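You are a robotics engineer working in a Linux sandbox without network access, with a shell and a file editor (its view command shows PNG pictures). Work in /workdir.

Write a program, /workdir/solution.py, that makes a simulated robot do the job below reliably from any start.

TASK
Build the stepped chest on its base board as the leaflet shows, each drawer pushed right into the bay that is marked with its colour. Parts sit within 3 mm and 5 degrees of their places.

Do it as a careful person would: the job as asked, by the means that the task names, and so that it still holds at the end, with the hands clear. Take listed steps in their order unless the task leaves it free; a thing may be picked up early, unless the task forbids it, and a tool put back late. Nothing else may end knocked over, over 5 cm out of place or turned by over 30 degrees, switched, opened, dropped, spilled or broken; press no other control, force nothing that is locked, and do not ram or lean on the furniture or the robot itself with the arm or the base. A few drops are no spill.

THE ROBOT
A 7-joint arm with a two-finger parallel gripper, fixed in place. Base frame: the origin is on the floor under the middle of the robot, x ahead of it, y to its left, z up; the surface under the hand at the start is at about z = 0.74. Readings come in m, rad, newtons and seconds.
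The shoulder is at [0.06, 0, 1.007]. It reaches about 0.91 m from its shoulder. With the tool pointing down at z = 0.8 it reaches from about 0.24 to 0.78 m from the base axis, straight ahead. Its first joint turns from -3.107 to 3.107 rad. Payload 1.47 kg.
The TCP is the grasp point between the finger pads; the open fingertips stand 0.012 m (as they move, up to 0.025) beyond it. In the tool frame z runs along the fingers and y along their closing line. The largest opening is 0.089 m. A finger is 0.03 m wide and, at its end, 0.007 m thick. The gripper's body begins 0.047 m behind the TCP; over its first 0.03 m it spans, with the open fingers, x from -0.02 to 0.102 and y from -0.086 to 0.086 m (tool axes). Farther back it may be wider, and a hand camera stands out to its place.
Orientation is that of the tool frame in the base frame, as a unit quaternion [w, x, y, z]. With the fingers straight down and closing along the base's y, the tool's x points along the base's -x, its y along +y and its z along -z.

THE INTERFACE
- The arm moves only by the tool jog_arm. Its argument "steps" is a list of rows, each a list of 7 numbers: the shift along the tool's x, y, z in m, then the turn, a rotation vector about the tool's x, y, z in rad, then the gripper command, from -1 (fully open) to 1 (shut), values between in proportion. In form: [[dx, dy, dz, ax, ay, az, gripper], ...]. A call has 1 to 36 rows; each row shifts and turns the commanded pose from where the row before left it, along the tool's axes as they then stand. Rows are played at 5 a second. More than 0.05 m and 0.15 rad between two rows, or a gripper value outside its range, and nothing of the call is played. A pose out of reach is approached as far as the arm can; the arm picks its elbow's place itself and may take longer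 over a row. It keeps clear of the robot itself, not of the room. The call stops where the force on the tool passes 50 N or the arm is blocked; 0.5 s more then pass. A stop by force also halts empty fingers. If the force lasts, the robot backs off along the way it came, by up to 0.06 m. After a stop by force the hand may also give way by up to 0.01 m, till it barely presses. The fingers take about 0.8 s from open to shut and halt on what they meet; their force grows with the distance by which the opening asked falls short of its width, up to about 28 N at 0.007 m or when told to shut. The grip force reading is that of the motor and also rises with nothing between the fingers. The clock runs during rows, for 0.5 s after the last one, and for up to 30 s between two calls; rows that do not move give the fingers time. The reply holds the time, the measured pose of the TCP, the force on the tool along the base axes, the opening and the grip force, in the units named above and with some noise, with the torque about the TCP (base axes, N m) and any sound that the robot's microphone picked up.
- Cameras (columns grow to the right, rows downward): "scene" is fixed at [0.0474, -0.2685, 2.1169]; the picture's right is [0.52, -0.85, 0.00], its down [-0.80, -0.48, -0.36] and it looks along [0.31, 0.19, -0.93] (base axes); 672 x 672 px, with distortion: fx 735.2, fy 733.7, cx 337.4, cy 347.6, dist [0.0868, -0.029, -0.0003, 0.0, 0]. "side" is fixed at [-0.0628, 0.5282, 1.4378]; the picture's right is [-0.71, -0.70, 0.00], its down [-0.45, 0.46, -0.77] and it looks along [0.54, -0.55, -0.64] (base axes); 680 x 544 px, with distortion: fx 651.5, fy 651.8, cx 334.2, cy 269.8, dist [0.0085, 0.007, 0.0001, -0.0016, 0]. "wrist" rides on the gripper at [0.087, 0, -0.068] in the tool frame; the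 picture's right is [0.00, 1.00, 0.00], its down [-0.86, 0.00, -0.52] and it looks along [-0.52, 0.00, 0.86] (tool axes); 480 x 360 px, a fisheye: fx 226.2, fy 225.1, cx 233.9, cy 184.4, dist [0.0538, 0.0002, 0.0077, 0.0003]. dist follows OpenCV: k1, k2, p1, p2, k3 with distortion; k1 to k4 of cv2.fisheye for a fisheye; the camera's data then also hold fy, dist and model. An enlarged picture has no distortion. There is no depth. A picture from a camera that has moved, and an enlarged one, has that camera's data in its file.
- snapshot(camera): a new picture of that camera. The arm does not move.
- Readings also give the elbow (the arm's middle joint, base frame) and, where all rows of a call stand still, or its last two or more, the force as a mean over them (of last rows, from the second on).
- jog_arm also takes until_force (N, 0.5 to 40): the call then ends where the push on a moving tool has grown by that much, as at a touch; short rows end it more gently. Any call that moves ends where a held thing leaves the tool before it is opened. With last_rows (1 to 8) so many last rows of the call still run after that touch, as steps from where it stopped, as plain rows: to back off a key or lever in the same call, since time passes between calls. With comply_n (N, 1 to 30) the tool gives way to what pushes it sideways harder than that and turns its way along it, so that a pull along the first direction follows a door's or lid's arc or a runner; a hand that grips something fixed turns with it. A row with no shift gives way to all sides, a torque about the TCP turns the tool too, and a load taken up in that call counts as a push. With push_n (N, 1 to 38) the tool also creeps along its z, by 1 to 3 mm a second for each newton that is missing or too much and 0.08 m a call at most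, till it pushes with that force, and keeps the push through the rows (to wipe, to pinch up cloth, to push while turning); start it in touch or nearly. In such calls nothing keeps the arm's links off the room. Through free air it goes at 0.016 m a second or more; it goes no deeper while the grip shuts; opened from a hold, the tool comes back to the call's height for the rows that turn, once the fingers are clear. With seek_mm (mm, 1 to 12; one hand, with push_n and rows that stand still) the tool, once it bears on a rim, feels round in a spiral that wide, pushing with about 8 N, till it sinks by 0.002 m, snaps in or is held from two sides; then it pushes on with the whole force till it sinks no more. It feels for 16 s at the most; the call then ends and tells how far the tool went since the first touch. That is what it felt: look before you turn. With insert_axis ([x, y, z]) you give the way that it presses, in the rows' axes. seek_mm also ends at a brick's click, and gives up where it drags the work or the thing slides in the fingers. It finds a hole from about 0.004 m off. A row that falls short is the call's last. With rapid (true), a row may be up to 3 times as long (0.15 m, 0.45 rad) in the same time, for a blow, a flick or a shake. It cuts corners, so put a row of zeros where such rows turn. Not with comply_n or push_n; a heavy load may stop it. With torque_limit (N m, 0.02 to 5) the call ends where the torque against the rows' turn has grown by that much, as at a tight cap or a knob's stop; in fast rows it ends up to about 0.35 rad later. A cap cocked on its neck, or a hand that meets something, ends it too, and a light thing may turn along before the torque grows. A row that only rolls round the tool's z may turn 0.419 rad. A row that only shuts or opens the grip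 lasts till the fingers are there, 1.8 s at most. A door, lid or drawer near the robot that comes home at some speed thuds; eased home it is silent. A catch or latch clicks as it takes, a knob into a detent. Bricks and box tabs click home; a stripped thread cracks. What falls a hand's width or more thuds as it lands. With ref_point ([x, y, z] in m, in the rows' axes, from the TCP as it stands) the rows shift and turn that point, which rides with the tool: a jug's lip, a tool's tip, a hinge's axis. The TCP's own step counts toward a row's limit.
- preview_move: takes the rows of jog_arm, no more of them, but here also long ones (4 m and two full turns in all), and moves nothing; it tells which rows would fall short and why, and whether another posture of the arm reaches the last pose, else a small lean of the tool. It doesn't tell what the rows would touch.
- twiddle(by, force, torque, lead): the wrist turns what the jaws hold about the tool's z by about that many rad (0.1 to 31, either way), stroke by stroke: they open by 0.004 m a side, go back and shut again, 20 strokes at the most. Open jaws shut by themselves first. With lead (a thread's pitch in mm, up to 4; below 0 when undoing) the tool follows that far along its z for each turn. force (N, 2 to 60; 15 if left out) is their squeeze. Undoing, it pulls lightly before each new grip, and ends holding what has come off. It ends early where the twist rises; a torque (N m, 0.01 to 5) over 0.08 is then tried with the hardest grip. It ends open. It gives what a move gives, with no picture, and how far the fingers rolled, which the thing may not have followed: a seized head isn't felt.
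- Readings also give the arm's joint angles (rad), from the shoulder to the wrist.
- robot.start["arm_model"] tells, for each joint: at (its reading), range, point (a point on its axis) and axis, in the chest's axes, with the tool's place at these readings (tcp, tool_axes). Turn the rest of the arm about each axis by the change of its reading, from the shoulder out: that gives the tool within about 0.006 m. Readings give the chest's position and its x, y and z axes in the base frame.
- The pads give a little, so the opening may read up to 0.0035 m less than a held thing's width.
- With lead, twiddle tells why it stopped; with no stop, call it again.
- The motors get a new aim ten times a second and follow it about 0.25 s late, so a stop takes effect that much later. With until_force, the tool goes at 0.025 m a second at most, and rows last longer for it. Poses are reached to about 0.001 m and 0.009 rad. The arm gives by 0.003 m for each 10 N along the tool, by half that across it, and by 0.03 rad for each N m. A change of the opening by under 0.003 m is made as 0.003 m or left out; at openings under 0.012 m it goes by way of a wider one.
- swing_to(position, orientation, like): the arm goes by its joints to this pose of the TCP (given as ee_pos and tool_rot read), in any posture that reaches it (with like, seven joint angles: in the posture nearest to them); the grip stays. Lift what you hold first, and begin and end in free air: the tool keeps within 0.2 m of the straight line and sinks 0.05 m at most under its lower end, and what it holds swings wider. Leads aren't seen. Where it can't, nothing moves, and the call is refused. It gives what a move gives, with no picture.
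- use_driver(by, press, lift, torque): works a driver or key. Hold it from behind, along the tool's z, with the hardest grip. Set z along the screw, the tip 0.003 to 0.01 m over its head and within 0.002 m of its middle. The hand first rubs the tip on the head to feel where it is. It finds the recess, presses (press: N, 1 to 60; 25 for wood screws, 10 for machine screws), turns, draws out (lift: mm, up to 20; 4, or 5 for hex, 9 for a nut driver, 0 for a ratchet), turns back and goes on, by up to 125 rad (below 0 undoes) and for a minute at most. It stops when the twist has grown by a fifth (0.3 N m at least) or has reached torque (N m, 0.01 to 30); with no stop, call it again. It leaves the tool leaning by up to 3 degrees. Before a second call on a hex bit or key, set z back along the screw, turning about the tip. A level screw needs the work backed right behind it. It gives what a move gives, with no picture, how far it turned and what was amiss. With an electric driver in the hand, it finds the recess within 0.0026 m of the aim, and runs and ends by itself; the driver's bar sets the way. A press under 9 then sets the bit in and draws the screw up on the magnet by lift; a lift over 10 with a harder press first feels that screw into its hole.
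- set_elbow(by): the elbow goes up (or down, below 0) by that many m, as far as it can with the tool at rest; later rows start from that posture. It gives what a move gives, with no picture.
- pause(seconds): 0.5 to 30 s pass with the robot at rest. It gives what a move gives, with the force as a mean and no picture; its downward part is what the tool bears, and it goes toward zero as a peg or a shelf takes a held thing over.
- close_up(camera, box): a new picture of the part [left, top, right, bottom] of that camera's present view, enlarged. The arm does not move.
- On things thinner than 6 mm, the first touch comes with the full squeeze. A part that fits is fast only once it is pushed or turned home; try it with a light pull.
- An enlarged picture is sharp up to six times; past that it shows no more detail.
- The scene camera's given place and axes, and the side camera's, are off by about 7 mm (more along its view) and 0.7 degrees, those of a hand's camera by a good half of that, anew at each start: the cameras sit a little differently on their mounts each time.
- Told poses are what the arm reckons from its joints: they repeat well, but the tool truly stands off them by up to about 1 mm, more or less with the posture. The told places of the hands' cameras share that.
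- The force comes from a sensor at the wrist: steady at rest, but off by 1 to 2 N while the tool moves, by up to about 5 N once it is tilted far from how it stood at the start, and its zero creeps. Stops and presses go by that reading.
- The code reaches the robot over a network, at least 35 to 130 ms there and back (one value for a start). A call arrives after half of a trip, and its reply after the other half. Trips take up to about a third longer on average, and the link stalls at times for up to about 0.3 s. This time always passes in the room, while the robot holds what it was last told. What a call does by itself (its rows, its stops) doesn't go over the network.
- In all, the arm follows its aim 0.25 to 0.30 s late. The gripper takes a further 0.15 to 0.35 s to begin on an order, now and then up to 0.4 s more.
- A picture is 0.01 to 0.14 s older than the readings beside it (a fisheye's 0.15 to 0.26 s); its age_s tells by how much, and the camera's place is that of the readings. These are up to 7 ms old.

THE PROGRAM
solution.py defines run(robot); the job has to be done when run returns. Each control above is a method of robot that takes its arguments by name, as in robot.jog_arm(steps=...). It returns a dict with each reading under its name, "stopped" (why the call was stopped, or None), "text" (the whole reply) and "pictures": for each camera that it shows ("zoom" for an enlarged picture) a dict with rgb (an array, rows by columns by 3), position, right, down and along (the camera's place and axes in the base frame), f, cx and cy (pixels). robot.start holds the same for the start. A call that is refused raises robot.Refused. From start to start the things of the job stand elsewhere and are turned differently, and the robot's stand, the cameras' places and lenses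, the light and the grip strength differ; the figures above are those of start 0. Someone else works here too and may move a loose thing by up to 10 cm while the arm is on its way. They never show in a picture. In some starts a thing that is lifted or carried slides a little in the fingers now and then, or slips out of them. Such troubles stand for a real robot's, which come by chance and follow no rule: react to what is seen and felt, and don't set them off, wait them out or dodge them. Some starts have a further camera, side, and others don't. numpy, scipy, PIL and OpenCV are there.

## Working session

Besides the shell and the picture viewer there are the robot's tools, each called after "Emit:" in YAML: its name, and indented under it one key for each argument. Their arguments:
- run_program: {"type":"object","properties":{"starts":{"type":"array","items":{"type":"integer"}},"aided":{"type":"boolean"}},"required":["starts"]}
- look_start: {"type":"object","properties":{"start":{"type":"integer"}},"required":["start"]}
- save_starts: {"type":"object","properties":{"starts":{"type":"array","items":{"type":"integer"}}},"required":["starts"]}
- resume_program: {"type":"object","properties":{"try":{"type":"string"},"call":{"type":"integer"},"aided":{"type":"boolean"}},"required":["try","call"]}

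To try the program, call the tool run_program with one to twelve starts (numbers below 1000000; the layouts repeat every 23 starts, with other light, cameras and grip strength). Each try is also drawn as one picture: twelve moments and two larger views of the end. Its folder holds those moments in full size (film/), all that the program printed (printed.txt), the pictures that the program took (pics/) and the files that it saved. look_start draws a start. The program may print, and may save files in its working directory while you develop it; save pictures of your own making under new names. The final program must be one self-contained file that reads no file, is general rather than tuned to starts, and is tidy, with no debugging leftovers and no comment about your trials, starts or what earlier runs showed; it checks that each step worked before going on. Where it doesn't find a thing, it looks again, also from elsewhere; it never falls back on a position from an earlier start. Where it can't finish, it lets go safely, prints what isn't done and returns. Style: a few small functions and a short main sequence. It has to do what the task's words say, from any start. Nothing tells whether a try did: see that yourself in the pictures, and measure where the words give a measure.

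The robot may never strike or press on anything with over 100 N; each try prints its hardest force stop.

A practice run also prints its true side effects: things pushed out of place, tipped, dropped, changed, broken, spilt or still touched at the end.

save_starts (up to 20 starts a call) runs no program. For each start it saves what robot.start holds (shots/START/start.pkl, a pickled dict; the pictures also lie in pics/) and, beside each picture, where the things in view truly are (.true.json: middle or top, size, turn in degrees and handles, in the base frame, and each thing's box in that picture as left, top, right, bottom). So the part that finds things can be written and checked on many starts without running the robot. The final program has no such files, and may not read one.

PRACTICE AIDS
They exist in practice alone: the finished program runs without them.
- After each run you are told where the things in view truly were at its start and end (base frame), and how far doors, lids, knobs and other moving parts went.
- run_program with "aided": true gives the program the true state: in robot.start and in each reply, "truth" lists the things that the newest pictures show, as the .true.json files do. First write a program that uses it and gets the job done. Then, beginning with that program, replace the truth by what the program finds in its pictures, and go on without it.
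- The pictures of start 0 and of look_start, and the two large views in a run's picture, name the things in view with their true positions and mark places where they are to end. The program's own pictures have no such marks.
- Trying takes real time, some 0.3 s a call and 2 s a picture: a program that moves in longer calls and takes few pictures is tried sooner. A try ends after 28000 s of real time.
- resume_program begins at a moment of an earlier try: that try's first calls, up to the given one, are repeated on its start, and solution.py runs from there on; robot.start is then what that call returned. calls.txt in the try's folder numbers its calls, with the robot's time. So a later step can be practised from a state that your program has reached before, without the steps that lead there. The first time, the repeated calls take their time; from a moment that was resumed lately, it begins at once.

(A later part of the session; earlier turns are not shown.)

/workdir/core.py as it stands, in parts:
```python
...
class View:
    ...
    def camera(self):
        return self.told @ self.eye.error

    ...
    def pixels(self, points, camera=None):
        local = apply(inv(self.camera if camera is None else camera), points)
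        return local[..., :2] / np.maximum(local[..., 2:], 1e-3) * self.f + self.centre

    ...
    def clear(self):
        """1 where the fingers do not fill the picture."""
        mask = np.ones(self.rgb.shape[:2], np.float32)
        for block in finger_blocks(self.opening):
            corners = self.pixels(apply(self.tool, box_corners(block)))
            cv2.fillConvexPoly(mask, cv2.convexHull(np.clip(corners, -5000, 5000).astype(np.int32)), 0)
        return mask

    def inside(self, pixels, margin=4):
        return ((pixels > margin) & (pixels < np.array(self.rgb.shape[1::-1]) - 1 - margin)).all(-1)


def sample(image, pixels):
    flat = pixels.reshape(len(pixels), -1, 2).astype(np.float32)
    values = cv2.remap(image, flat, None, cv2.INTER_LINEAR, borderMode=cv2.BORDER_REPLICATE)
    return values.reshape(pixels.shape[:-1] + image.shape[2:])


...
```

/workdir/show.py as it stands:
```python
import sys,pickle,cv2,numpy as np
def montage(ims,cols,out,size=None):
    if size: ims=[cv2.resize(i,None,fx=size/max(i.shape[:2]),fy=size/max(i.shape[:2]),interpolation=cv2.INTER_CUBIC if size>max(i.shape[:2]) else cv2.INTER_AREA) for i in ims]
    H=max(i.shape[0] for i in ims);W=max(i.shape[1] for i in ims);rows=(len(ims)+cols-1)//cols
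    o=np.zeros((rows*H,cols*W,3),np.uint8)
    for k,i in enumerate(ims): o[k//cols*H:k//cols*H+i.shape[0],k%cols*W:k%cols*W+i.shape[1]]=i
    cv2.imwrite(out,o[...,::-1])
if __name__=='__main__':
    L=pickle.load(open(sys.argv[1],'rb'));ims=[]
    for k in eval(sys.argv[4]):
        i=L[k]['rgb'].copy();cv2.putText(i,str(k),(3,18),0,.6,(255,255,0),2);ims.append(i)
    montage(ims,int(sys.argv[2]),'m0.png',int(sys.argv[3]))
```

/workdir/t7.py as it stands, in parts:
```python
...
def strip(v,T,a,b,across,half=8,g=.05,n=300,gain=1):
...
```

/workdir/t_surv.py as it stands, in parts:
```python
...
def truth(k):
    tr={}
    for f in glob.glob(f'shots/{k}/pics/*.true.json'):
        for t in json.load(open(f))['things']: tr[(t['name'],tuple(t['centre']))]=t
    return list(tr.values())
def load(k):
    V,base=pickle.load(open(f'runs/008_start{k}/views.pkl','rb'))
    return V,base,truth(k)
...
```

```bash
cd /workdir && cat skills.py
```

```text
from collections import namedtuple
from scipy.optimize import linear_sum_assignment
from vision import *

Part = namedtuple("Part", "name shape place fit")


# ---------------------------------------------------------------- the bench

class Bench:
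    """What is known of the bench: the chest so far and where the loose parts are."""
    RACKS = ((UPRIGHT_RACK, (-75, -25, 25, 75), UPRIGHTS), (PANEL_RACK, (-105, -35, 35, 105), {**PANELS, "crest strip": CREST}))

    def __init__(self, robot, plan):
        self.arm = Arm(robot)
        self.eye = Eye(self.arm)
        self.chest = calibrate(self.arm, self.eye)
        self.floor = self.chest[2, 3] - BASE_HEIGHT * MM
        self.wanted, self.built, self.stock, self.racks, self.surveys = list(plan), [], [], {}, 0

    def chest_shape(self):
        return joined([(BASE, (0, 0, 0))] + [(part.shape, part.place) for part in self.built])

    def candidates(self, views, shape, count):
        """Fitted poses of the shape on the bench, away from the chest and the parts already found."""
        taken = [(self.chest, BASE)] + [(T, shape) for _, shape, T in self.stock]
        for score, T in search(views, shape, self.floor, self.chest[:2, 3], np.array([0.37, 0.62]), count, 2 * MM):
            middle = apply(T, shape.corners.mean(0))
            if not any((abs(apply(inv(P), middle) - other.corners.mean(0))[:2] < np.ptp(other.corners, axis=0)[:2] / 2 + 10 * MM).all() for P, other in taken):
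                yield (score, *refine(views, shape, T, FLAT, (4, 3, 2, 1.2, 1.2)))

    def stock_rack(self, views, rack, slots, shapes):
        """Finds a rack, looks at it from two sides and tells which part stands in which slot."""
        for _, T, _ in self.candidates(views, rack, 3):
            close = []
            for side in (-0.5, 0.5):
                self.arm.travel(self.eye.viewpoint(apply(T, [0, 0, 0.06]), 0.3, hand(heading(T) + np.pi / 2 + side, -0.7), 0.2))
                close.append(self.eye.look(apply(T, box_corners([(slots[0] - 30, slots[-1] + 30), (-45, 45), (10, 140)]) * MM), 0))
            T, _ = refine(close, rack, T, FLAT, (6, 4, 3, 2, 1.2, 1))
            fits = [[refine(close, shape, T @ shift(x, 0, shape.rest), (1.5, 1.5, 0.5, 10, 10, 10), (3, 2, 1.2, 1, 1),
                            [(T, rack.blocks)]) for x in slots] for shape in shapes.values()]
            _, choice = linear_sum_assignment([[-support for _, support in row] for row in fits])
            found = [row[slot] for row, slot in zip(fits, choice)]
            if np.mean([support for _, support in found]) > 0.35:
                self.racks[rack] = T
                self.stock += [(name, shape, P) for (name, shape), (P, _) in zip(shapes.items(), found)]
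                return

    def take_stock(self):
        """Surveys the bench, from somewhat different places each time."""
        views = survey(self.arm, self.eye, self.chest, (0, 0.07, -0.07)[self.surveys % 3])
        self.surveys += 1
        self.stock, self.racks = [], {}
        names = [part.name for part in self.wanted]
        for name, shape in (("wide top board", WIDE_TOP), ("narrow top board", NARROW_TOP), ("shelf board", SHELF)):
            found = [T for score, T, support in self.candidates(views, shape, 12) if score > 0.6 and support > 0.6]
            self.stock += [(name, shape, T) for T in found[:names.count(name)]]
        for rack, slots, shapes in self.RACKS:
            shapes = {name: shape for name, shape in shapes.items() if name in names}
            if shapes:
                self.stock_rack(views, rack, slots, shapes)

    def find(self, part):
        """Where such a part was seen last; that entry goes to the head of the stock list."""
        for _ in range(4):
            self.stock.sort(key=lambda entry: entry[0] != part.name)
            if self.stock and self.stock[0][0] == part.name:
                return self.stock[0][2]
            self.take_stock()
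        raise Trouble("it was not found")

    def surroundings(self):
        return ([(T, shape.blocks) for _, shape, T in self.stock[1:]] + [(T, rack.blocks) for rack, T in self.racks.items()]
                + [(self.chest, self.chest_shape().blocks)])


# ---------------------------------------------------------------- taking, aiming, letting go

LEANS = (0, 0.18, 0.35, 0.5)


def pinch(at, depth, width, camera_side, lean):
    """A grasp from above whose fingers cross the point at (mm) and end depth beyond it."""
    return shift(*at) @ hand(camera_side, lean) @ shift(z=depth - tip_length(width))


def take(bench, part, grasps, width, lift):
    """Grips the part with the first grasp within reach and lifts it; returns its pose in the tool frame."""
    arm, T = bench.arm, bench.find(part)
    grasp = next((G for G in grasps if arm.reaches(T @ G, T @ shift(z=lift + 30) @ G)), None)
    if grasp is None:
        raise Trouble("it is out of reach")
    arm.set_opening(width + 12, wait=False)
    arm.travel(T @ shift(z=50) @ grasp)
    view = bench.eye.look(apply(T, part.shape.corners), 10)
    T, support = refine([view], part.shape, T, (3, 3, 0.5, 1, 1, 20), blockers=bench.surroundings())
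    if support < 0.3:
        bench.stock = []
        raise Trouble("it is not where it was")
    arm.go(T @ shift(z=30) @ grasp, rest=0)
    if arm.move(T @ grasp, speed=10, until_force=8):
        raise Trouble("the fingers met something")
    arm.set_opening(0)
    if abs(arm.opening + 1.5 - width) > 3.5:
        raise Trouble("the fingers did not close on it")
    held = step_pose(step_between(arm.pose, T @ grasp) * (1, 0, 1, 0, 1, 0)) @ inv(grasp)
    arm.go(shift(z=lift) @ arm.aim, speed=10, rest=0)
    return held


def measure_held(bench, part, held, views):
    """The part's pose in the tool frame as the pictures show it; it may have slid between the pads."""
    tool, closing, pads = views[0].tool, abs(held[1, :3]) > 0.7, shift(z=15)
    blockers = [(bench.chest, bench.chest_shape().blocks)]

    def fitted(slide, play, reaches):
        spread = np.r_[np.where(closing, 0.5, play), np.where(closing, 7 * play, 6)]
        return refine(views, part.shape, tool @ slide @ held, spread, reaches, blockers, (inv(held) @ pads)[:3, 3])
    firm = fitted(np.eye(4), 0.6, (1.5, 1, 0.7, 0.5, 0.5))
    slid = max((fitted(pads @ shift(z=sag) @ turn(y=tilt) @ inv(pads), 5, (4, 3, 2, 1.2, 0.7, 0.5, 0.5))
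                for sag in (0, 5) for tilt in (-0.15, -0.07, 0, 0.07, 0.15)), key=lambda fit: fit[1])
    print(f"held {firm[1]:.2f} {slid[1]:.2f}", step_between(tool @ held, firm[0]) * 1e3, step_between(tool @ held, slid[0]) * 1e3 if slid[1] > firm[1] + 0.04 else "")
    return inv(tool) @ (slid if slid[1] > firm[1] + 0.08 else firm)[0]


def measure_guides(bench, guides, view, point, blocker):
    """How far the built parts that guide a new one stand off their places, at that base-frame point."""
    offsets = []
    for shape, place in guides:
        planned = bench.chest @ shift(*place)
        T, support = refine([view], shape, planned, (0.7, 0.7, 0.5, 3, 3, 6), (2, 1.2, 0.7, 0.5, 0.5),
                            [blocker, (bench.chest, bench.chest_shape().blocks)])
        offsets.append(apply(T @ inv(planned), point) - point)
        print(f" g{support:.2f}", offsets[-1] @ planned[:3, :3] * 1e3, end="")
    return pose(np.mean(offsets, axis=0))


def insert(bench, part, held, guides, axis, lead, entry, stop, aside=(0, 0, 0), offset=(0, 0, 0)):
    """Moves the held part in against the chest's axis until it is stop (mm) short of its place, moved by offset.
    Its point lead meets the guides entry (mm) short of the place; it is first measured that far aside from there."""
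    arm, place, axis = bench.arm, bench.chest @ shift(*np.add(part.place, offset)), np.array(axis)
    way, lead, tail = place[:3, :3] @ axis, np.array(lead) * MM, (lead + axis * (entry - stop)) * MM
    mouth, stand = apply(place @ shift(*axis * entry), lead), place @ shift(*axis * (entry + 14) + aside)
    arm.travel(stand @ inv(held))
    for _ in range(6):
        views = [bench.eye.look(apply(arm.pose @ held, part.shape.corners), 10),
                 bench.eye.look(mouth + box_corners([(-42, 42)] * 2 + [(-12, 12)]) * MM, 0)]
        held = measure_held(bench, part, held, views)
        goal = measure_guides(bench, guides, views[1], mouth, (views[1].tool @ held, part.shape.blocks)) @ place
        arm.go(goal @ shift(*axis * (entry + 10)) @ inv(held), rest=0)
        n = arm.robot.n
        arm.settle(goal @ shift(*axis * (entry + 2)) @ inv(held), apply(held, lead), way)

        def to_go(point, short):
            return (apply(goal, point) - apply(arm.pose @ held, point)) / MM + way * short
        print(' at', arm.robot.n - n, step_between(goal, arm.pose @ held @ pose(lead))*1e3-np.r_[lead,0,0,0]*1e3, end=' ')
        if not arm.glide(way * (to_go(lead, max(entry - 5, stop)) @ way), speed=1.5, rest=2, until_force=5):
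            print(arm.reply["force"], end=' ')
            for _ in range(3):
                if not arm.glide(to_go(tail, stop), speed=4, rest=2, until_force=10):
                    break
        left = -to_go(lead, stop) @ way
        print("left", round(left, 1), bool(arm.reply["stopped"]), arm.reply["force"])
        if left < 3:
            return
        arm.glide(way * (to_go(lead, entry + 8) @ way), speed=5)
        arm.go(stand @ inv(held), speed=15, rest=2)
    raise Trouble("it did not go in")


def bay_sides(bench, part):
    """The two uprights of the part's bay, as (shape, place)."""
    return [(other.shape, other.place) for other in bench.built[:4] if abs(other.place[0] - part.place[0]) < 40]


def check(bench, part, offset=(0, 0, 0)):
    """How far (mm) the part's corners are from their places."""
    place = bench.chest @ shift(*np.add(part.place, offset))
    view = bench.eye.look(apply(place, part.shape.corners), 10)
    T, support = refine([view], part.shape, place, (2, 2, 2, 20, 20, 20), blockers=[(bench.chest, bench.chest_shape().blocks)])
    print("  placed", round(support, 2), step_between(place, T) * 1e3)


def let_go(arm, width, away):
    arm.set_opening(width + 7)
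    arm.go(shift(*away) @ arm.aim, speed=10, rest=2)


def carry_off(arm, held, way):
    """Moves the held part by this offset (mm) in its own axes."""
    arm.go(arm.aim @ held @ shift(*way) @ inv(held), rest=0)


# ---------------------------------------------------------------- the kinds of parts

UP, OUT = (0, 0, 1), (0, -1, 0)
FRONT = -np.pi / 2


def fit_upright(bench, part):
    grasps = [pinch((0, 0, part.shape.plan_z), 18, 9, FRONT, lean) for lean in LEANS]
    held = take(bench, part, grasps, 9, 25)
    carry_off(bench.arm, held, (0, -60, 150))
    insert(bench, part, held, [(BASE, (0, 0, 0))], UP, (0, 0, -12), 12, -1.5)
    let_go(bench.arm, 9, (0, 0, 45))
    check(bench, part)


def fit_panel(bench, part):
    grasps = [pinch((-2, 0, part.shape.size[2]), 16, 4, np.pi, lean) for lean in LEANS]
    held = take(bench, part, grasps, 4, 32)
    carry_off(bench.arm, held, (0, -40, 130))
    entry = ROOFS[max(0, BAYS.index(part.place[0]) - 1)]
    insert(bench, part, held @ turn(z=np.pi), bay_sides(bench, part), UP, (0, 0, 0), entry, -1, aside=(0, 45, 0))
    let_go(bench.arm, 4, (0, 0, 45))
    check(bench, part)


def fit_crest(bench, part):
    grasps = [pinch((0, 0, 22.5), 12, 6, np.pi, lean) for lean in LEANS]
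    held = take(bench, part, grasps, 6, 25)
    carry_off(bench.arm, held, (0, -40, 100))
    insert(bench, part, held @ turn(z=np.pi), [(WIDE_TOP, (BAYS[0], 0, ROOFS[0]))], UP, (0, 0, -7.5), 7.5, -1.5, aside=(0, 45, 0))
    let_go(bench.arm, 6, (0, 0, 45))
    check(bench, part)


def fit_wide_top(bench, part):
    held = take(bench, part, [pinch((0, 25, 8), 7.5, 68.7, FRONT, 0)], 68.7, 25)
    insert(bench, part, held, bay_sides(bench, part), UP, (0, 0, 0), 7.5, -1.5)
    let_go(bench.arm, 68.7, (0, 0, 45))
    check(bench, part)


def fit_narrow_top(bench, part):
    """The taller upright leaves no room for a finger, so the board is set down behind its place and pushed home."""
    arm = bench.arm
    held = take(bench, part, [pinch((0, 50, 8), 11, 57.8, FRONT, 0)], 57.8, 25)
    insert(bench, part, held, bay_sides(bench, part), UP, (0, 0, 0), 12, 7.5, aside=(6, 0, 0), offset=(0.5, 12.5, 0))
    let_go(arm, 57.8, (0, 0, 20))
    check(bench, part, (0, 12.5, 4))
    pusher = bench.chest @ shift(*part.place) @ pinch((2, 46.9 + 15, 8), 10, 24, FRONT, 0)
    arm.go(pusher @ shift(-22, 0, -22), rest=0)
    arm.set_opening(24)
    arm.go(pusher @ shift(-22), speed=10)
    print(arm.move(pusher, speed=2, until_force=5, rest=2), arm.reply["force"])
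    arm.go(pusher @ shift(-5), pusher @ shift(-5, 0, -45), rest=2)
    check(bench, part)


def push_home(bench, part, face, opening, distance):
    """Pushes the part's point face (mm) to its place with the edges of the fingertips."""
    arm = bench.arm
    pusher = bench.chest @ shift(*np.add(part.place, face)) @ hand(FRONT, 0.42) @ shift(15, 0, -tip_length(opening))
    out = bench.chest[:3, :3] @ OUT
    arm.go(shift(*out * (distance + 12)) @ pusher, speed=15, rest=0)
    arm.set_opening(opening)
    print("  push", arm.move(pusher, speed=3, until_force=6, rest=2), arm.reply["force"])
    arm.go(shift(*out * 25 + (0, 0, 15)) @ pusher, speed=10, rest=2)


def fit_shelf(bench, part):
    arm, lean = bench.arm, 0.25
    grasp = shift(0, -39.2 + 14, -2) @ hand(FRONT, lean) @ shift(15, 0, -tip_length(52.8))
    held = take(bench, part, [grasp], 52.8, 25)
    insert(bench, part, held, bay_sides(bench, part), OUT, (0, 39.2, 3), 80.3, 20, offset=(0, 0, 0.3))
    let_go(arm, 52.8, bench.chest[:3, :3] @ OUT * 25)
    push_home(bench, part, (0, -39.5, 1), 20, 20)
    check(bench, part)


def fit_drawer(bench, part):
    arm, lean = bench.arm, 0.25
    grasp = shift(0, 19, 15) @ hand(FRONT, lean) @ shift(15, 0, -tip_length(46.4))
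    held = take(bench, part, [grasp], 46.4, 45)
    stop = 40 if part.place[2] == 0 else 25
    insert(bench, part, held, bay_sides(bench, part), OUT, (0, 77.5, 0), 80, stop, offset=(0, 0, 1.5))
    let_go(arm, 46.4, bench.chest[:3, :3] @ OUT * 45)
    push_home(bench, part, (0, -14, 17), 0, stop)
    check(bench, part)


def fit(bench, part):
    for attempt in range(4):
        try:
            part.fit(bench, part)
            bench.wanted.remove(part)
            bench.built.append(part)
            del bench.stock[0]
            return
        except Trouble as trouble:
            print(f"{part.name}: {trouble}", bench.arm.robot.n, bench.arm.opening, bench.arm.pose[:3, 3] * 1e3)
            if bench.arm.opening > 2 and bench.arm.grip > 0.9:
                raise
            bench.arm.go(shift(z=40) @ bench.arm.aim)
    raise Trouble("it could not be fitted")


PLAN = [Part(name, shape, (x, 0, 0), fit_upright) for (name, shape), x in zip(UPRIGHTS.items(), COLUMNS)]
PLAN += [Part(name, shape, (x, 37.3, 0), fit_panel) for (name, shape), x in zip(PANELS.items(), BAYS)]
PLAN += [Part("narrow top board", NARROW_TOP, (BAYS[bay] + 5.55, 0, ROOFS[bay]), fit_narrow_top) for bay in (2, 1)]
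PLAN += [Part("wide top board", WIDE_TOP, (BAYS[0], 0, ROOFS[0]), fit_wide_top)]
PLAN += [Part("shelf board", SHELF, (BAYS[bay], -3.9, ROOFS[level]), fit_shelf) for bay, level in ((0, 2), (0, 1), (1, 2))]
PLAN += [Part(f"{colour} drawer", DRAWER, (BAYS[bay], -42.7, z), fit_drawer)
         for bay, colour in enumerate(("blue", "green", "red")) for z in FLOORS[:3 - bay]]
PLAN += [Part("crest strip", CREST, (BAYS[0], 30.3, ROOFS[0] + 8), fit_crest)]
```

```bash
cd /workdir && cat dev_main.py devrun.py lg.py t_surv.py
```

```text
import sys
sys.path.insert(0,'/workdir')
import devrun
from skills import *
RESUME='015_start0/cp4'
UNTIL=13
def run(robot):
    robot=devrun.Counting(robot)
    try:
        bench=devrun.restore(robot,'/workdir/runs/'+RESUME+'.pkl') if RESUME else Bench(robot,PLAN)
        for k,part in list(enumerate(PLAN))[len(bench.built):UNTIL]:
            n=len(devrun.LOG)
            fit(bench,part)
            devrun.save(bench,k+1)
            print(f'  cp{k+1}@{robot.n} v{len(devrun.VIEWS)}',*[f"ta{l['sup']:.2f}" for l in devrun.LOG[n:] if l['who']=='take'])
    except Trouble as e: print('TROUBLE',e)
    finally:
        devrun.dump()
"""development hooks: logs every fit with its pictures"""
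import sys,pickle,copy,traceback,time
sys.path.insert(0,'/workdir')
import numpy as np
import core,vision
np.set_printoptions(suppress=True,precision=1,linewidth=200)
LOG=[];VIEWS=[]
_refine=vision.refine
def refine(views,shape,T,*a,**k):
    o=_refine(views,shape,T,*a,**k)
    if len(views)<=2:
        ids=[]
        for v in views:
            if not any(v is w for w in VIEWS): VIEWS.append(v)
            ids.append([v is w for w in VIEWS].index(True))
        LOG.append(dict(who=sys._getframe(1).f_code.co_name,ids=ids,shape=shape,T0=T,T=o[0],sup=o[1],a=a,k=k))
    return o
vision.refine=refine
def dump(extra=None):
    out=[]
    for v in VIEWS:
        w=copy.copy(v);w.smooth=None;w.eye=copy.copy(v.eye);w.eye.arm=None;w.eye.lens=None;out.append(w)
    pickle.dump((LOG,out,extra),open('log.pkl','wb'))
def load(run):
    import glob,cv2
    L,V,X=pickle.load(open(glob.glob(f'/workdir/runs/{run}/log.pkl')[0],'rb'))
    for v in V: v.smooth=cv2.GaussianBlur(np.sqrt(v.rgb.astype(np.float32)),(0,0),0.7)
    return L,V,X
class Counting:
    def __init__(s,robot,n=0): s.__dict__.update(r=robot,n=n,start=robot.start,Refused=robot.Refused)
    def __getattr__(s,k):
        f=getattr(s.r,k)
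        def g(*a,**kw):
            s.n+=1;return f(*a,**kw)
        return g
def save(bench,tag):
    import skills
    a=bench.arm
    st=dict(chest=bench.chest,floor=bench.floor,error=bench.eye.error,mount=bench.eye.mount,grip=a.grip,aim=a.aim,
        built=[skills.PLAN.index(p) for p in bench.built],stock=[(n,T) for n,_,T in bench.stock],
        racks=[(r is vision.UPRIGHT_RACK,T) for r,T in bench.racks.items()],start=a.robot.start,call=a.robot.n,
        extra={k:v for k,v in bench.__dict__.items() if k not in('arm','eye','chest','floor','built','wanted','stock','racks')})
    st['start']={k:v for k,v in st['start'].items()};st['start']['pictures']={'wrist':st['start']['pictures']['wrist']}
    pickle.dump(st,open(f'cp{tag}.pkl','wb'))
def restore(robot,path):
    import skills
    st=pickle.load(open(path,'rb'));now=robot.start;robot.start=st['start']
    b=skills.Bench.__new__(skills.Bench);b.arm=core.Arm(robot);b.eye=core.Eye(b.arm)
    b.arm.read(now,False);b.arm.aim=st['aim'];b.arm.grip=st['grip'];b.eye.error=st['error']
    b.chest,b.floor=st['chest'],st['floor'];b.built=[skills.PLAN[i] for i in st['built']]
    b.wanted=[p for p in skills.PLAN if p not in b.built];sh={p.name:p.shape for p in skills.PLAN}
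    b.stock=[(n,sh[n],T) for n,T in st['stock']];b.racks={(vision.UPRIGHT_RACK if u else vision.PANEL_RACK):T for u,T in st['racks']}
    b.__dict__.update(st['extra']);return b
# python3 lg.py run cols size sel  : overlays of logged fits
import sys,devrun
from t_surv import *
L,V,X=devrun.load(sys.argv[1])
ids=sorted({i for l in L for i in l['ids']})
sel=eval('ids'+sys.argv[4]) if sys.argv[4][0]=='[' and ':' in sys.argv[4] else eval(sys.argv[4])
ims=[];size=int(sys.argv[3])
for i in sel:
    ls=[l for l in L if i in l['ids']];v=V[i];z=size/480
    im=cv2.resize(v.rgb,None,fx=z,fy=z,interpolation=cv2.INTER_CUBIC)
    if len(sys.argv)<6:
      for l in [l for k,l in enumerate(ls) if l['who']!='fitted' or k==0][-3:]:
        bl=l['k'].get('blockers',l['a'][2] if len(l['a'])>2 else ())
        pts,px,run,_=edge_points(v,l['shape'],l['T'],bl)
        for p in (px+.5)*z-.5: cv2.circle(im,tuple((p*16).astype(int)),12,(0,255,255),-1,cv2.LINE_AA,4)
    for l in [l for k,l in enumerate(ls) if l['who']!='fitted' or k==0][-3:]: print(i,l['who'],round(l['sup'],2),step_between(l['T0'],l['T'])*1e3,'at',l['T'][:3,3]*1e3)
    cv2.putText(im,str(i),(3,18),0,.6,(255,255,0),2);ims.append(im)
montage(ims,int(sys.argv[2]),'m0.png')
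import sys,pickle,json,glob,time
from vision import *
from show import montage
np.set_printoptions(suppress=True,precision=1,linewidth=200)
def truth(k):
    tr={}
    for f in glob.glob(f'shots/{k}/pics/*.true.json'):
        for t in json.load(open(f))['things']: tr[(t['name'],tuple(t['centre']))]=t
    return list(tr.values())
def load(k):
    V,base=pickle.load(open(f'runs/008_start{k}/views.pkl','rb'))
    return V,base,truth(k)
def draw(v,items,z=1):
    im=cv2.resize(v.rgb,None,fx=z,fy=z,interpolation=cv2.INTER_CUBIC)
    for shape,T in items:
        for a,b in (v.pixels(apply(T,shape.edges))+.5)*z-.5:
            if abs(np.r_[a,b]).max()<3000*z: cv2.line(im,tuple((a*16).astype(int)),tuple((b*16).astype(int)),(0,255,255),1,cv2.LINE_AA,4)
    return im
def near(tr,T,shape):
    c=apply(T,shape.corners.mean(0))
    t=min(tr,key=lambda t:np.linalg.norm(np.array(t['centre'])-c))
    return t['name'][:14],((c-t['centre'])*1e3).round(1),round((np.degrees(heading(T))-t['yaw']+180)%360-180,1)
if __name__=='__main__':
  for k in (0,3,5,6,8,11):
    V,base,tr=load(k);floor=base[2,3]-.018;print('start',k)
    for name,shape,n in [('narrow',NARROW_TOP,4),('wide',WIDE_TOP,2),('shelf',SHELF,5),('drawer',DRAWER,8)]:
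        t0=time.process_time()
        R=search(V,shape,floor,(.55,base[1,3]),np.array([.35,.62]),n,grain=2*MM);t1=time.process_time()
        o=[]
        for s,T in R:
            T,sup=refine(V,shape,T,FLAT,(4,3,2,1.2,1.2))
            nm,d,y=near(tr,T,shape)
            o.append(f'{s:.2f}/{sup:.2f} {nm[:4]} {np.linalg.norm(d[:2]):.0f} {y:.0f}')
        print(' ',name,f'{t1-t0:.1f}s',' | '.join(o))
```

```bash
cd /workdir && ls start0/pics shots/0 shots/0/pics runs | head -120; cat shots/0/pics/000_scene.true.json | head -c 2500
```

```text
runs:
002_start0
003_start0
004_start0
005_start0
006_start0
007_start0
007_start3
007_start5
007_start8
008_start0
008_start11
008_start3
008_start5
008_start6
008_start8
009_start3
009_start6
009_start8
010_start0
011_start0
012_start0
013_start0
014_start0
015_start0
016_start0

shots/0:
pics
start.pkl

shots/0/pics:
000_scene.json
000_scene.png
000_scene.true.json
000_side.json
000_side.png
000_side.true.json
000_wrist.json
000_wrist.png
000_wrist.true.json

start0/pics:
000_scene.json
000_scene.png
000_side.json
000_side.png
000_wrist.json
000_wrist.png
{"time_s": 0.0, "things": [{"name": "tall end upright", "centre": [0.686, 0.182, 0.819], "size": [0.009, 0.09, 0.146], "yaw": -61.0, "tilt": 0, "foot_top_z": [0.746, 0.892], "box": [302, 181, 311, 221]}, {"name": "tall inner upright", "centre": [0.736, 0.093, 0.819], "size": [0.013, 0.09, 0.146], "yaw": -61.0, "tilt": 0, "foot_top_z": [0.746, 0.892], "box": [353, 183, 362, 254]}, {"name": "medium upright", "centre": [0.662, 0.224, 0.797], "size": [0.013, 0.09, 0.102], "yaw": -61.0, "tilt": 0, "foot_top_z": [0.746, 0.848], "box": [282, 193, 288, 222]}, {"name": "short upright", "centre": [0.711, 0.138, 0.775], "size": [0.009, 0.09, 0.058], "yaw": -61.0, "tilt": 0, "foot_top_z":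 [0.746, 0.804], "box": [329, 206, 335, 252]}, {"name": "tall back panel", "centre": [0.648, -0.281, 0.807], "size": [0.053, 0.004, 0.126], "yaw": -90.0, "tilt": 0, "foot_top_z": [0.744, 0.869], "box": [487, 328, 525, 363]}, {"name": "medium back panel", "centre": [0.648, -0.212, 0.787], "size": [0.053, 0.004, 0.082], "yaw": -90.0, "tilt": 0, "foot_top_z": [0.746, 0.827], "box": [455, 319, 486, 345]}, {"name": "short back panel", "centre": [0.647, -0.351, 0.775], "size": [0.053, 0.004, 0.038], "yaw": -90.0, "tilt": 0, "foot_top_z": [0.756, 0.793], "box": [519, 362, 548, 380]}, {"name": "wide top board", "centre": [0.335, 0.253, 0.764], "size": [0.069, 0.094, 0.008], "yaw": -88.0, "tilt": 0, "foot_top_z": [0.76, 0.768], "box": [152, 322, 210, 380]}, {"name": "narrow top board", "centre": [0.338, 0.15, 0.764], "size": [0.058, 0.094, 0.008], "yaw": -88.0, "tilt": 0, "foot_top_z": [0.76, 0.768], "box": [200, 348, 251, 403]}, {"name": "narrow top board", "centre": [0.341, 0.057, 0.764], "size": [0.058, 0.094, 0.008], "yaw": -88.0, "tilt": 0, "foot_top_z": [0.76, 0.768], "box": [242, 390, 260, 422]}, {"name": "crest strip", "centre": [0.647, -0.421, 0.77], "size": [0.06, 0.006, 0.03], "yaw": -90.0, "tilt": 0, "foot_top_z": [0.755, 0.785], "box": [551, 381, 582, 401]}, {"name": "blue chest drawer", "centre": [0.496, -0.339, 0.758], "size": [0.047, 0.092, 0.037], "yaw": 99.0, "tilt": 0, "foot_top_z": [0.74, 0.777], "box": [468, 414, 509, 465]}, {"name": "shelf board", "centre": [0.458, 0.334, 0.763], "size": [0.053, 0.079, 0.006], "yaw": -68.0, "tilt": 0, "foot_top_z": [0.76, 0.766], "box": [166, 263, 201, 303]}, {"name": "blue chest drawer", "centre": [0.347, -0.231, 0.758], "size": [0.047, 0.092, 0.037], "yaw": -82.0, "tilt": 0, "foot_top_z": [0.74, 0.777], "box": [382, 445, 422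, 498]}, {"n
```

View /workdir/start0/pics/000_scene.png

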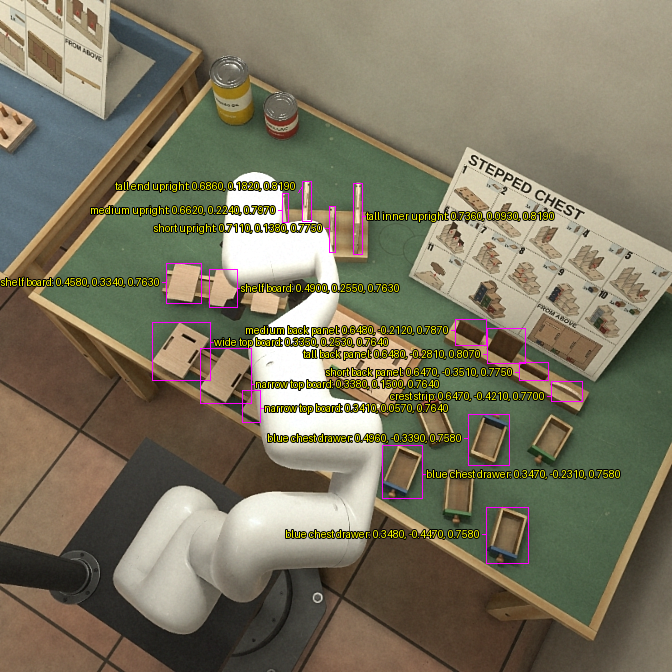

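View /workdir/start0/pics/000_side.png

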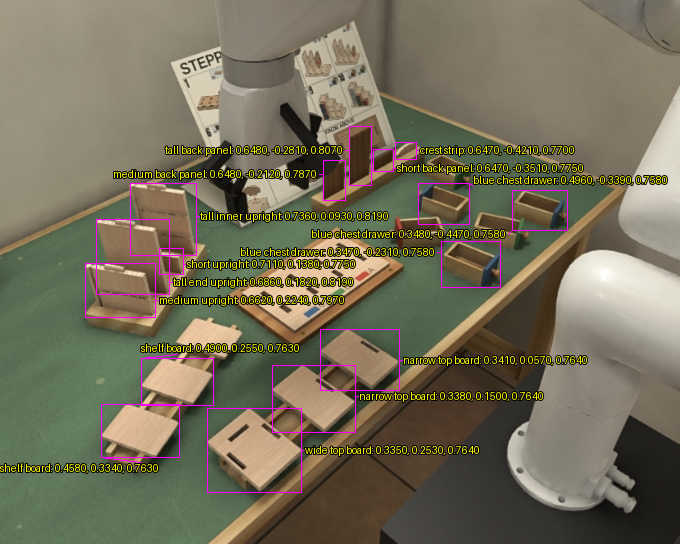

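```bash
cd /workdir && cat > t9.py <<'E'
from t_surv import *
for k in range(12):
    tr=truth(k); 
    b=[t for t in tr if 'base' in t['name']]
    print(k,'base',[ (t['centre'][:2]) for t in b], ' '.join(f"{t['name'][0]}({t['centre'][0]*1e3:.0f},{t['centre'][1]*1e3:.0f},{t['yaw']+90:.0f})" for t in tr if 'drawer' in t['name']), '|', ' '.join(f"{t['name'][0]}({t['centre'][0]*1e3:.0f},{t['centre'][1]*1e3:.0f},{t['yaw']+90:.0f})" for t in tr if t['name'] in('tall back panel','crest strip')))
print({t['name'] for k in range(12) for t in truth(k)})
E
python3 t9.py; python3 - <<'E'
import pickle
s=pickle.load(open('/workdir/shots/0/start.pkl','rb'))
print(s['arm_model']['range']); print(s.keys())
E
cat runs/016_start0/calls.txt | sed -n 143,165p | cut -c1-220; ls runs/016_start0
```

```text
0 base [] b(496,-339,189) b(347,-231,8) b(348,-447,11) | t(648,-281,0) c(647,-421,0)
1 base [] b(540,-307,56) b(419,-243,-2) b(403,-454,6) | t(712,-211,-10) c(687,-348,-10)
2 base [] b(498,-231,-19) b(355,-119,-34) b(363,-325,147) | t(621,-237,5) c(634,-377,5)
3 base [] b(559,-197,-1) b(436,-123,174) b(399,-358,18) | t(673,-248,-4) c(664,-388,-4)
4 base [] b(549,-270,12) b(412,-121,15) b(434,-404,17) | t(668,-298,0) c(668,-438,0)
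5 base [] b(489,-367,-15) b(355,-236,263) b(376,-477,106) | t(604,-389,1) c(605,-529,1)
6 base [] b(541,-318,0) b(411,-175,225) b(445,-474,108) | t(656,-316,-4) c(647,-456,-4)
7 base [] b(539,-386,5) b(430,-258,2) b(395,-493,248) | t(652,-364,-4) c(643,-504,-4)
8 base [] b(523,-404,-3) b(361,-304,10) b(371,-556,151) | t(658,-327,-10) c(634,-465,-10)
9 base [] b(492,-354,1) b(387,-235,-11) b(410,-489,3) | t(600,-383,4) c(610,-523,4)
10 base [] b(497,-213,-9) b(342,-1,144) b(395,-346,169) | t(610,-200,0) c(610,-340,0)
11 base [] b(531,-364,-5) b(385,-284,22) b(354,-455,-22) | t(632,-372,5) c(645,-512,5)
{'tall end upright', 'blue chest drawer', 'medium back panel', 'shelf board', 'wide top board', 'tall inner upright', 'short back panel', 'crest strip', 'short upright', 'narrow top board', 'medium upright', 'tall back panel'}
[[-3.05433, 3.05433], [-2.02458, 2.05949], [-3.05433, 3.05433], [-0.05236, 3.15905], [-3.05433, 3.05433], [-1.65806, 3.10669], [-3.05433, 3.05433]]
dict_keys(['stopped', 'text', 'time_s', 'ee_pos', 'tool_rot', 'force', 'torque', 'grip_width', 'grasp_force', 'joint angles', 'elbow', 'chest position', 'chest axes', 'pictures', 'arm_model'])
143 230.6 s close_up
144 233.1 s jog_arm
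145 239.1 s swing_to
146 241.5 s jog_arm
147 241.5 s close_up
148 242.4 s jog_arm
149 244.4 s jog_arm
150 246.4 s jog_arm
151 247.8 s jog_arm
152 249.4 s jog_arm
153 251.4 s jog_arm
154 256.4 s swing_to
155 257.8 s jog_arm
156 257.8 s close_up
157 257.9 s close_up
158 260.3 s jog_arm
159 261.6 s jog_arm
160 263.8 s jog_arm
161 271.0 s jog_arm
162 272.8 s jog_arm
163 274.8 s jog_arm
164 274.8 s close_up
165 276.7 s jog_arm
calls.txt
cp10.pkl
cp11.pkl
cp5.pkl
cp6.pkl
cp7.pkl
cp8.pkl
cp9.pkl
film
film.png
log.pkl
pics
printed.txt
solution.py
```

```bash
cd /workdir && cat > t10.py <<'E'
from t_surv import *
ims=[]
for k in (3,5,8,11):
    V,base,tr=load(k);floor=base[2,3]-.018
    xs,ys=np.meshgrid(np.arange(.92,.2,-.002),np.arange(base[1,3]+.66,base[1,3]-.66,-.002),indexing='ij')
    P=np.dstack([xs,ys,xs*0+floor+.01])
    best=np.full(xs.shape,9.);out=np.zeros(xs.shape+(3,),np.uint8)
    for v in V:
        px=v.pixels(P);ok=v.inside(px)&(sample(v.clear(),px)>.99)
        d=np.linalg.norm(P-v.camera[:3,3],axis=-1)+~ok*9
        m=d<best;out[m]=sample(v.rgb,px)[m];best=np.minimum(best,d)
    ims.append(out)
cv2.imwrite('m0.png',np.vstack([np.hstack(ims[:2]),np.hstack(ims[2:])])[...,::-1])
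E
python3 t10.py
```

```text
(no output)
```

View /workdir/m0.png

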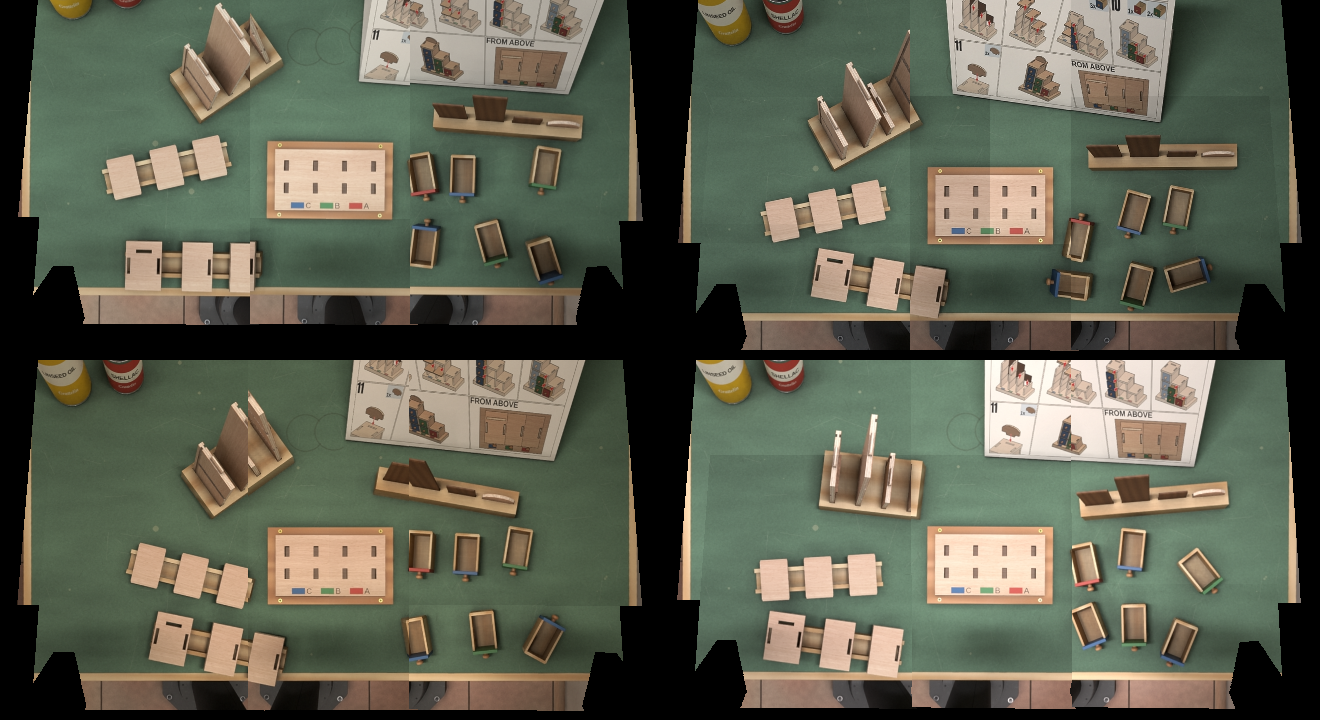

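```bash
cd /workdir && python3 - <<'E'
import devrun
from t_surv import *
L,V,X=devrun.load('016_start0')
for l in L:
    if l['who'] in('take','check') : print(l['ids'],l['who'],round(l['sup'],2),l['shape'].size)
E
cat t7.py | head -30; grep -l preview runs/*/calls.txt
```

```text
[0] take 0.7 [ 26.3   2.  125.5]
[3] check 0.99 [ 26.3   2.  125.5]
[4] take 0.76 [26.3  2.  81.5]
[7] check 0.84 [26.3  2.  81.5]
[8] take 0.6 [26.3  2.  37.5]
[11] check 0.37 [26.3  2.  37.5]
[12] take 1.0 [28.9 46.9  8. ]
[15] check 0.67 [28.9 46.9  8. ]
[16] check 1.0 [28.9 46.9  8. ]
[17] take 0.98 [28.9 46.9  8. ]
[20] check 0.66 [28.9 46.9  8. ]
[21] check 0.95 [28.9 46.9  8. ]
[22] take 0.94 [34.4 46.9  8. ]
[25] check 0.88 [34.4 46.9  8. ]
[26] take 0.8 [26.4 39.2  6. ]
[29] check 0.5 [26.4 39.2  6. ]
[30] take 0.8 [26.4 39.2  6. ]
[31] take 0.3 [26.4 39.2  6. ]
[34] take 0.8 [26.4 39.2  6. ]
import devrun
from t_surv import *
def strip(v,T,a,b,across,half=8,g=.05,n=300,gain=1):
    s=np.linspace(0,1,n)[:,None,None];c=np.arange(-half,half,g)[None,:,None]
    P=(np.array(a)*(1-s)+np.array(b)*s+c*np.array(across))*MM
    im=cv2.remap(v.rgb,v.pixels(apply(T,P)).astype(np.float32),None,cv2.INTER_CUBIC)
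    im=np.clip(im*float(gain),0,255).astype(np.uint8)
    for x in np.arange(-half,half): cv2.line(im,(int((x+half)/g),0),(int((x+half)/g),12 if x%5==0 else 5),(255,255,0))
    L=np.linalg.norm(np.subtract(b,a))
    for y in np.arange(0,L,1 if L<40 else 5): cv2.line(im,(0,int(y/L*n)),(12 if y%(5 if L<40 else 10)==0 else 5,int(y/L*n)),(255,255,0))
    return im
if __name__=='__main__':
  L,V,X=devrun.load('015_start0')
  g=lambda i:[l for l in L if l['ids']==[i]][0]
  held=inv(V[29].tool)@g(29)['T0'];h2=inv(V[29].tool)@g(29)['T']
  ims=[strip(V[28],g(28)['T'],(-36.3,0,125.5),(36.3,0,125.5),(0,1,0),5,n=726,gain=2.5)]
  for i in (29,31): ims.append(strip(V[i],V[i].tool@held,(36.3,0,125.5),(-36.3,0,125.5),(0,1,0),5,n=726,gain=2.5))
  for i in (29,30,31,32): ims.append(strip(V[i],V[i].tool@h2,(36.3,0,2),(16.3,0,2),(0,1,0),5,n=400,gain=1.5))
  montage(ims,7,'m0.png')
runs/003_start0/calls.txt
```

```bash
cd /workdir && grep -n -i -A6 preview runs/003_start0/solution.py | head -30; grep -i -m4 -B1 -A3 "short\|posture" runs/003_start0/printed.txt | cut -c1-400 | head -20; python3 lg.py 016_start0 3 480 '[26,27,28,29,22,25]'
```

```text
22:    print(robot.preview_move(steps=[[0,0,0,0,0,3,1]])['text'])
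1 0.0 22.6 [0.5001, -0.05, 0.9496]
would fall short: row 1 (row 1: joint 7 at its end (1 is at the shoulder); short by 0.0 m and 2.025 rad; another posture of the arm reaches the last pose)
26 take 0.8 [ 0.6 -0.9  0.1 -0.1  0.  -4.7] at [489.6 253.9 761.1]
27 fitted 0.88 [-0.3 -0.6 -0.5  2.1 -0.8  1.8] at [416.8  26.1 796.7]
28 fitted 0.88 [-0.3 -0.6 -0.5  2.1 -0.8  1.8] at [416.8  26.1 796.7]
28 measure_guides 0.53 [-0.5 -0.1  0.   0.1 -0.5 -1.5] at [515.5  55.5 758.6]
28 measure_guides 0.96 [ 0.1  0.   0.1  0.  -0.  -1.3] at [515.6  -2.1 758.7]
29 check 0.5 [ 0.   0.3  1.  -4.1 -1.   0.3] at [511.9  26.6 797.7]
22 take 0.94 [-0.1 -0.5  0.7  0.   0.   1.2] at [335.1 252.8 761.6]
25 check 0.88 [ 0.   0.6  0.  -0.2 -0.8  0.6] at [516.2  26.5 884.7]
```

View /workdir/m0.png

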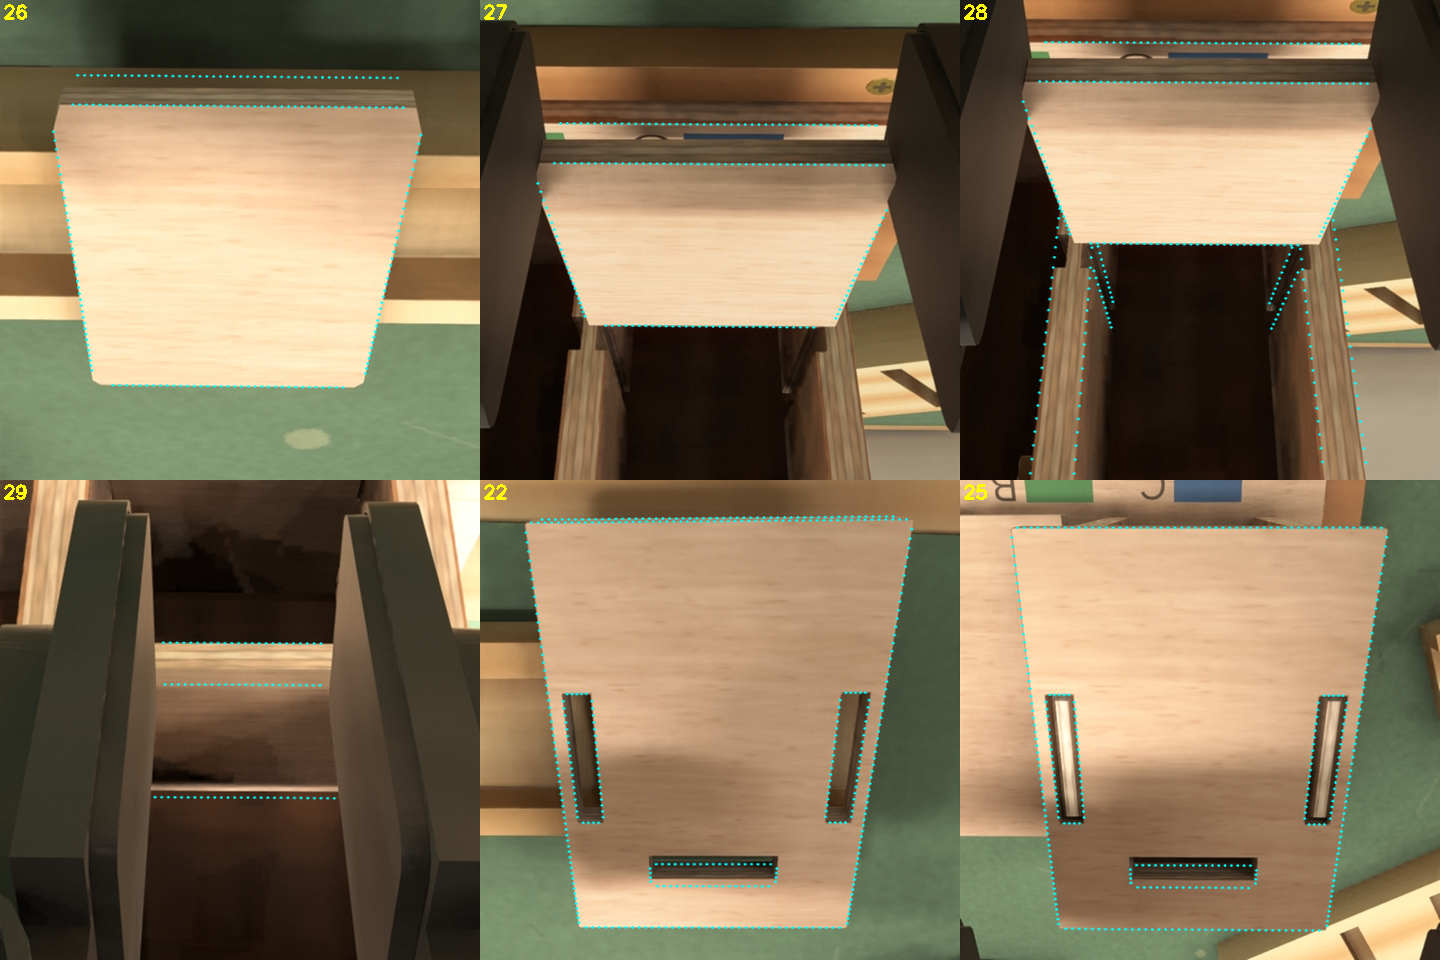

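```bash
cd /workdir && python3 - <<'E'
from t7 import *
L,V,X=devrun.load('016_start0')
g=lambda i:[l for l in L if l['ids']==[i]][0]
ims=[strip(V[i],g(i)['T'],(-20,0,8),(20,0,8),(0,1,0),8,n=400) if 0 else strip(V[i],g(i)['T'],(-20,28,8),(20,28,8),(0,1,0),8,n=400) for i in (22,25)]
ims+=[strip(V[25],g(25)['T'],(28.5,-20,8),(28.5,20,8),(1,0,0),8,n=400)]
ims+=[strip(V[26],g(26)['T'],(26.4,-45,6),(26.4,-25,6),(1,0,0),8,n=400)]
ims+=[strip(V[26],g(26)['T'],(15,-39.2,3),(35,-39.2,3),(0,0,1),8,n=400,gain=1.5)]
l=[l for l in L if 27 in l['ids']][0]
ims+=[strip(V[27],l['T'],(15,-39.2,3),(35,-39.2,3),(0,0,1),8,n=400,gain=2)]
ims+=[strip(V[26],g(26)['T'],(26.4,25,6),(26.4,45,6),(1,0,0),8,n=400)]
ims+=[strip(V[29],g(29)['T'],(-10,-39.2,3),(10,-39.2,3),(0,0,1),8,n=400)]
cv2.imwrite('m0.png',np.vstack([np.hstack(ims[:4]),np.hstack(ims[4:])])[...,::-1])
E
```

```text
(no output)
```

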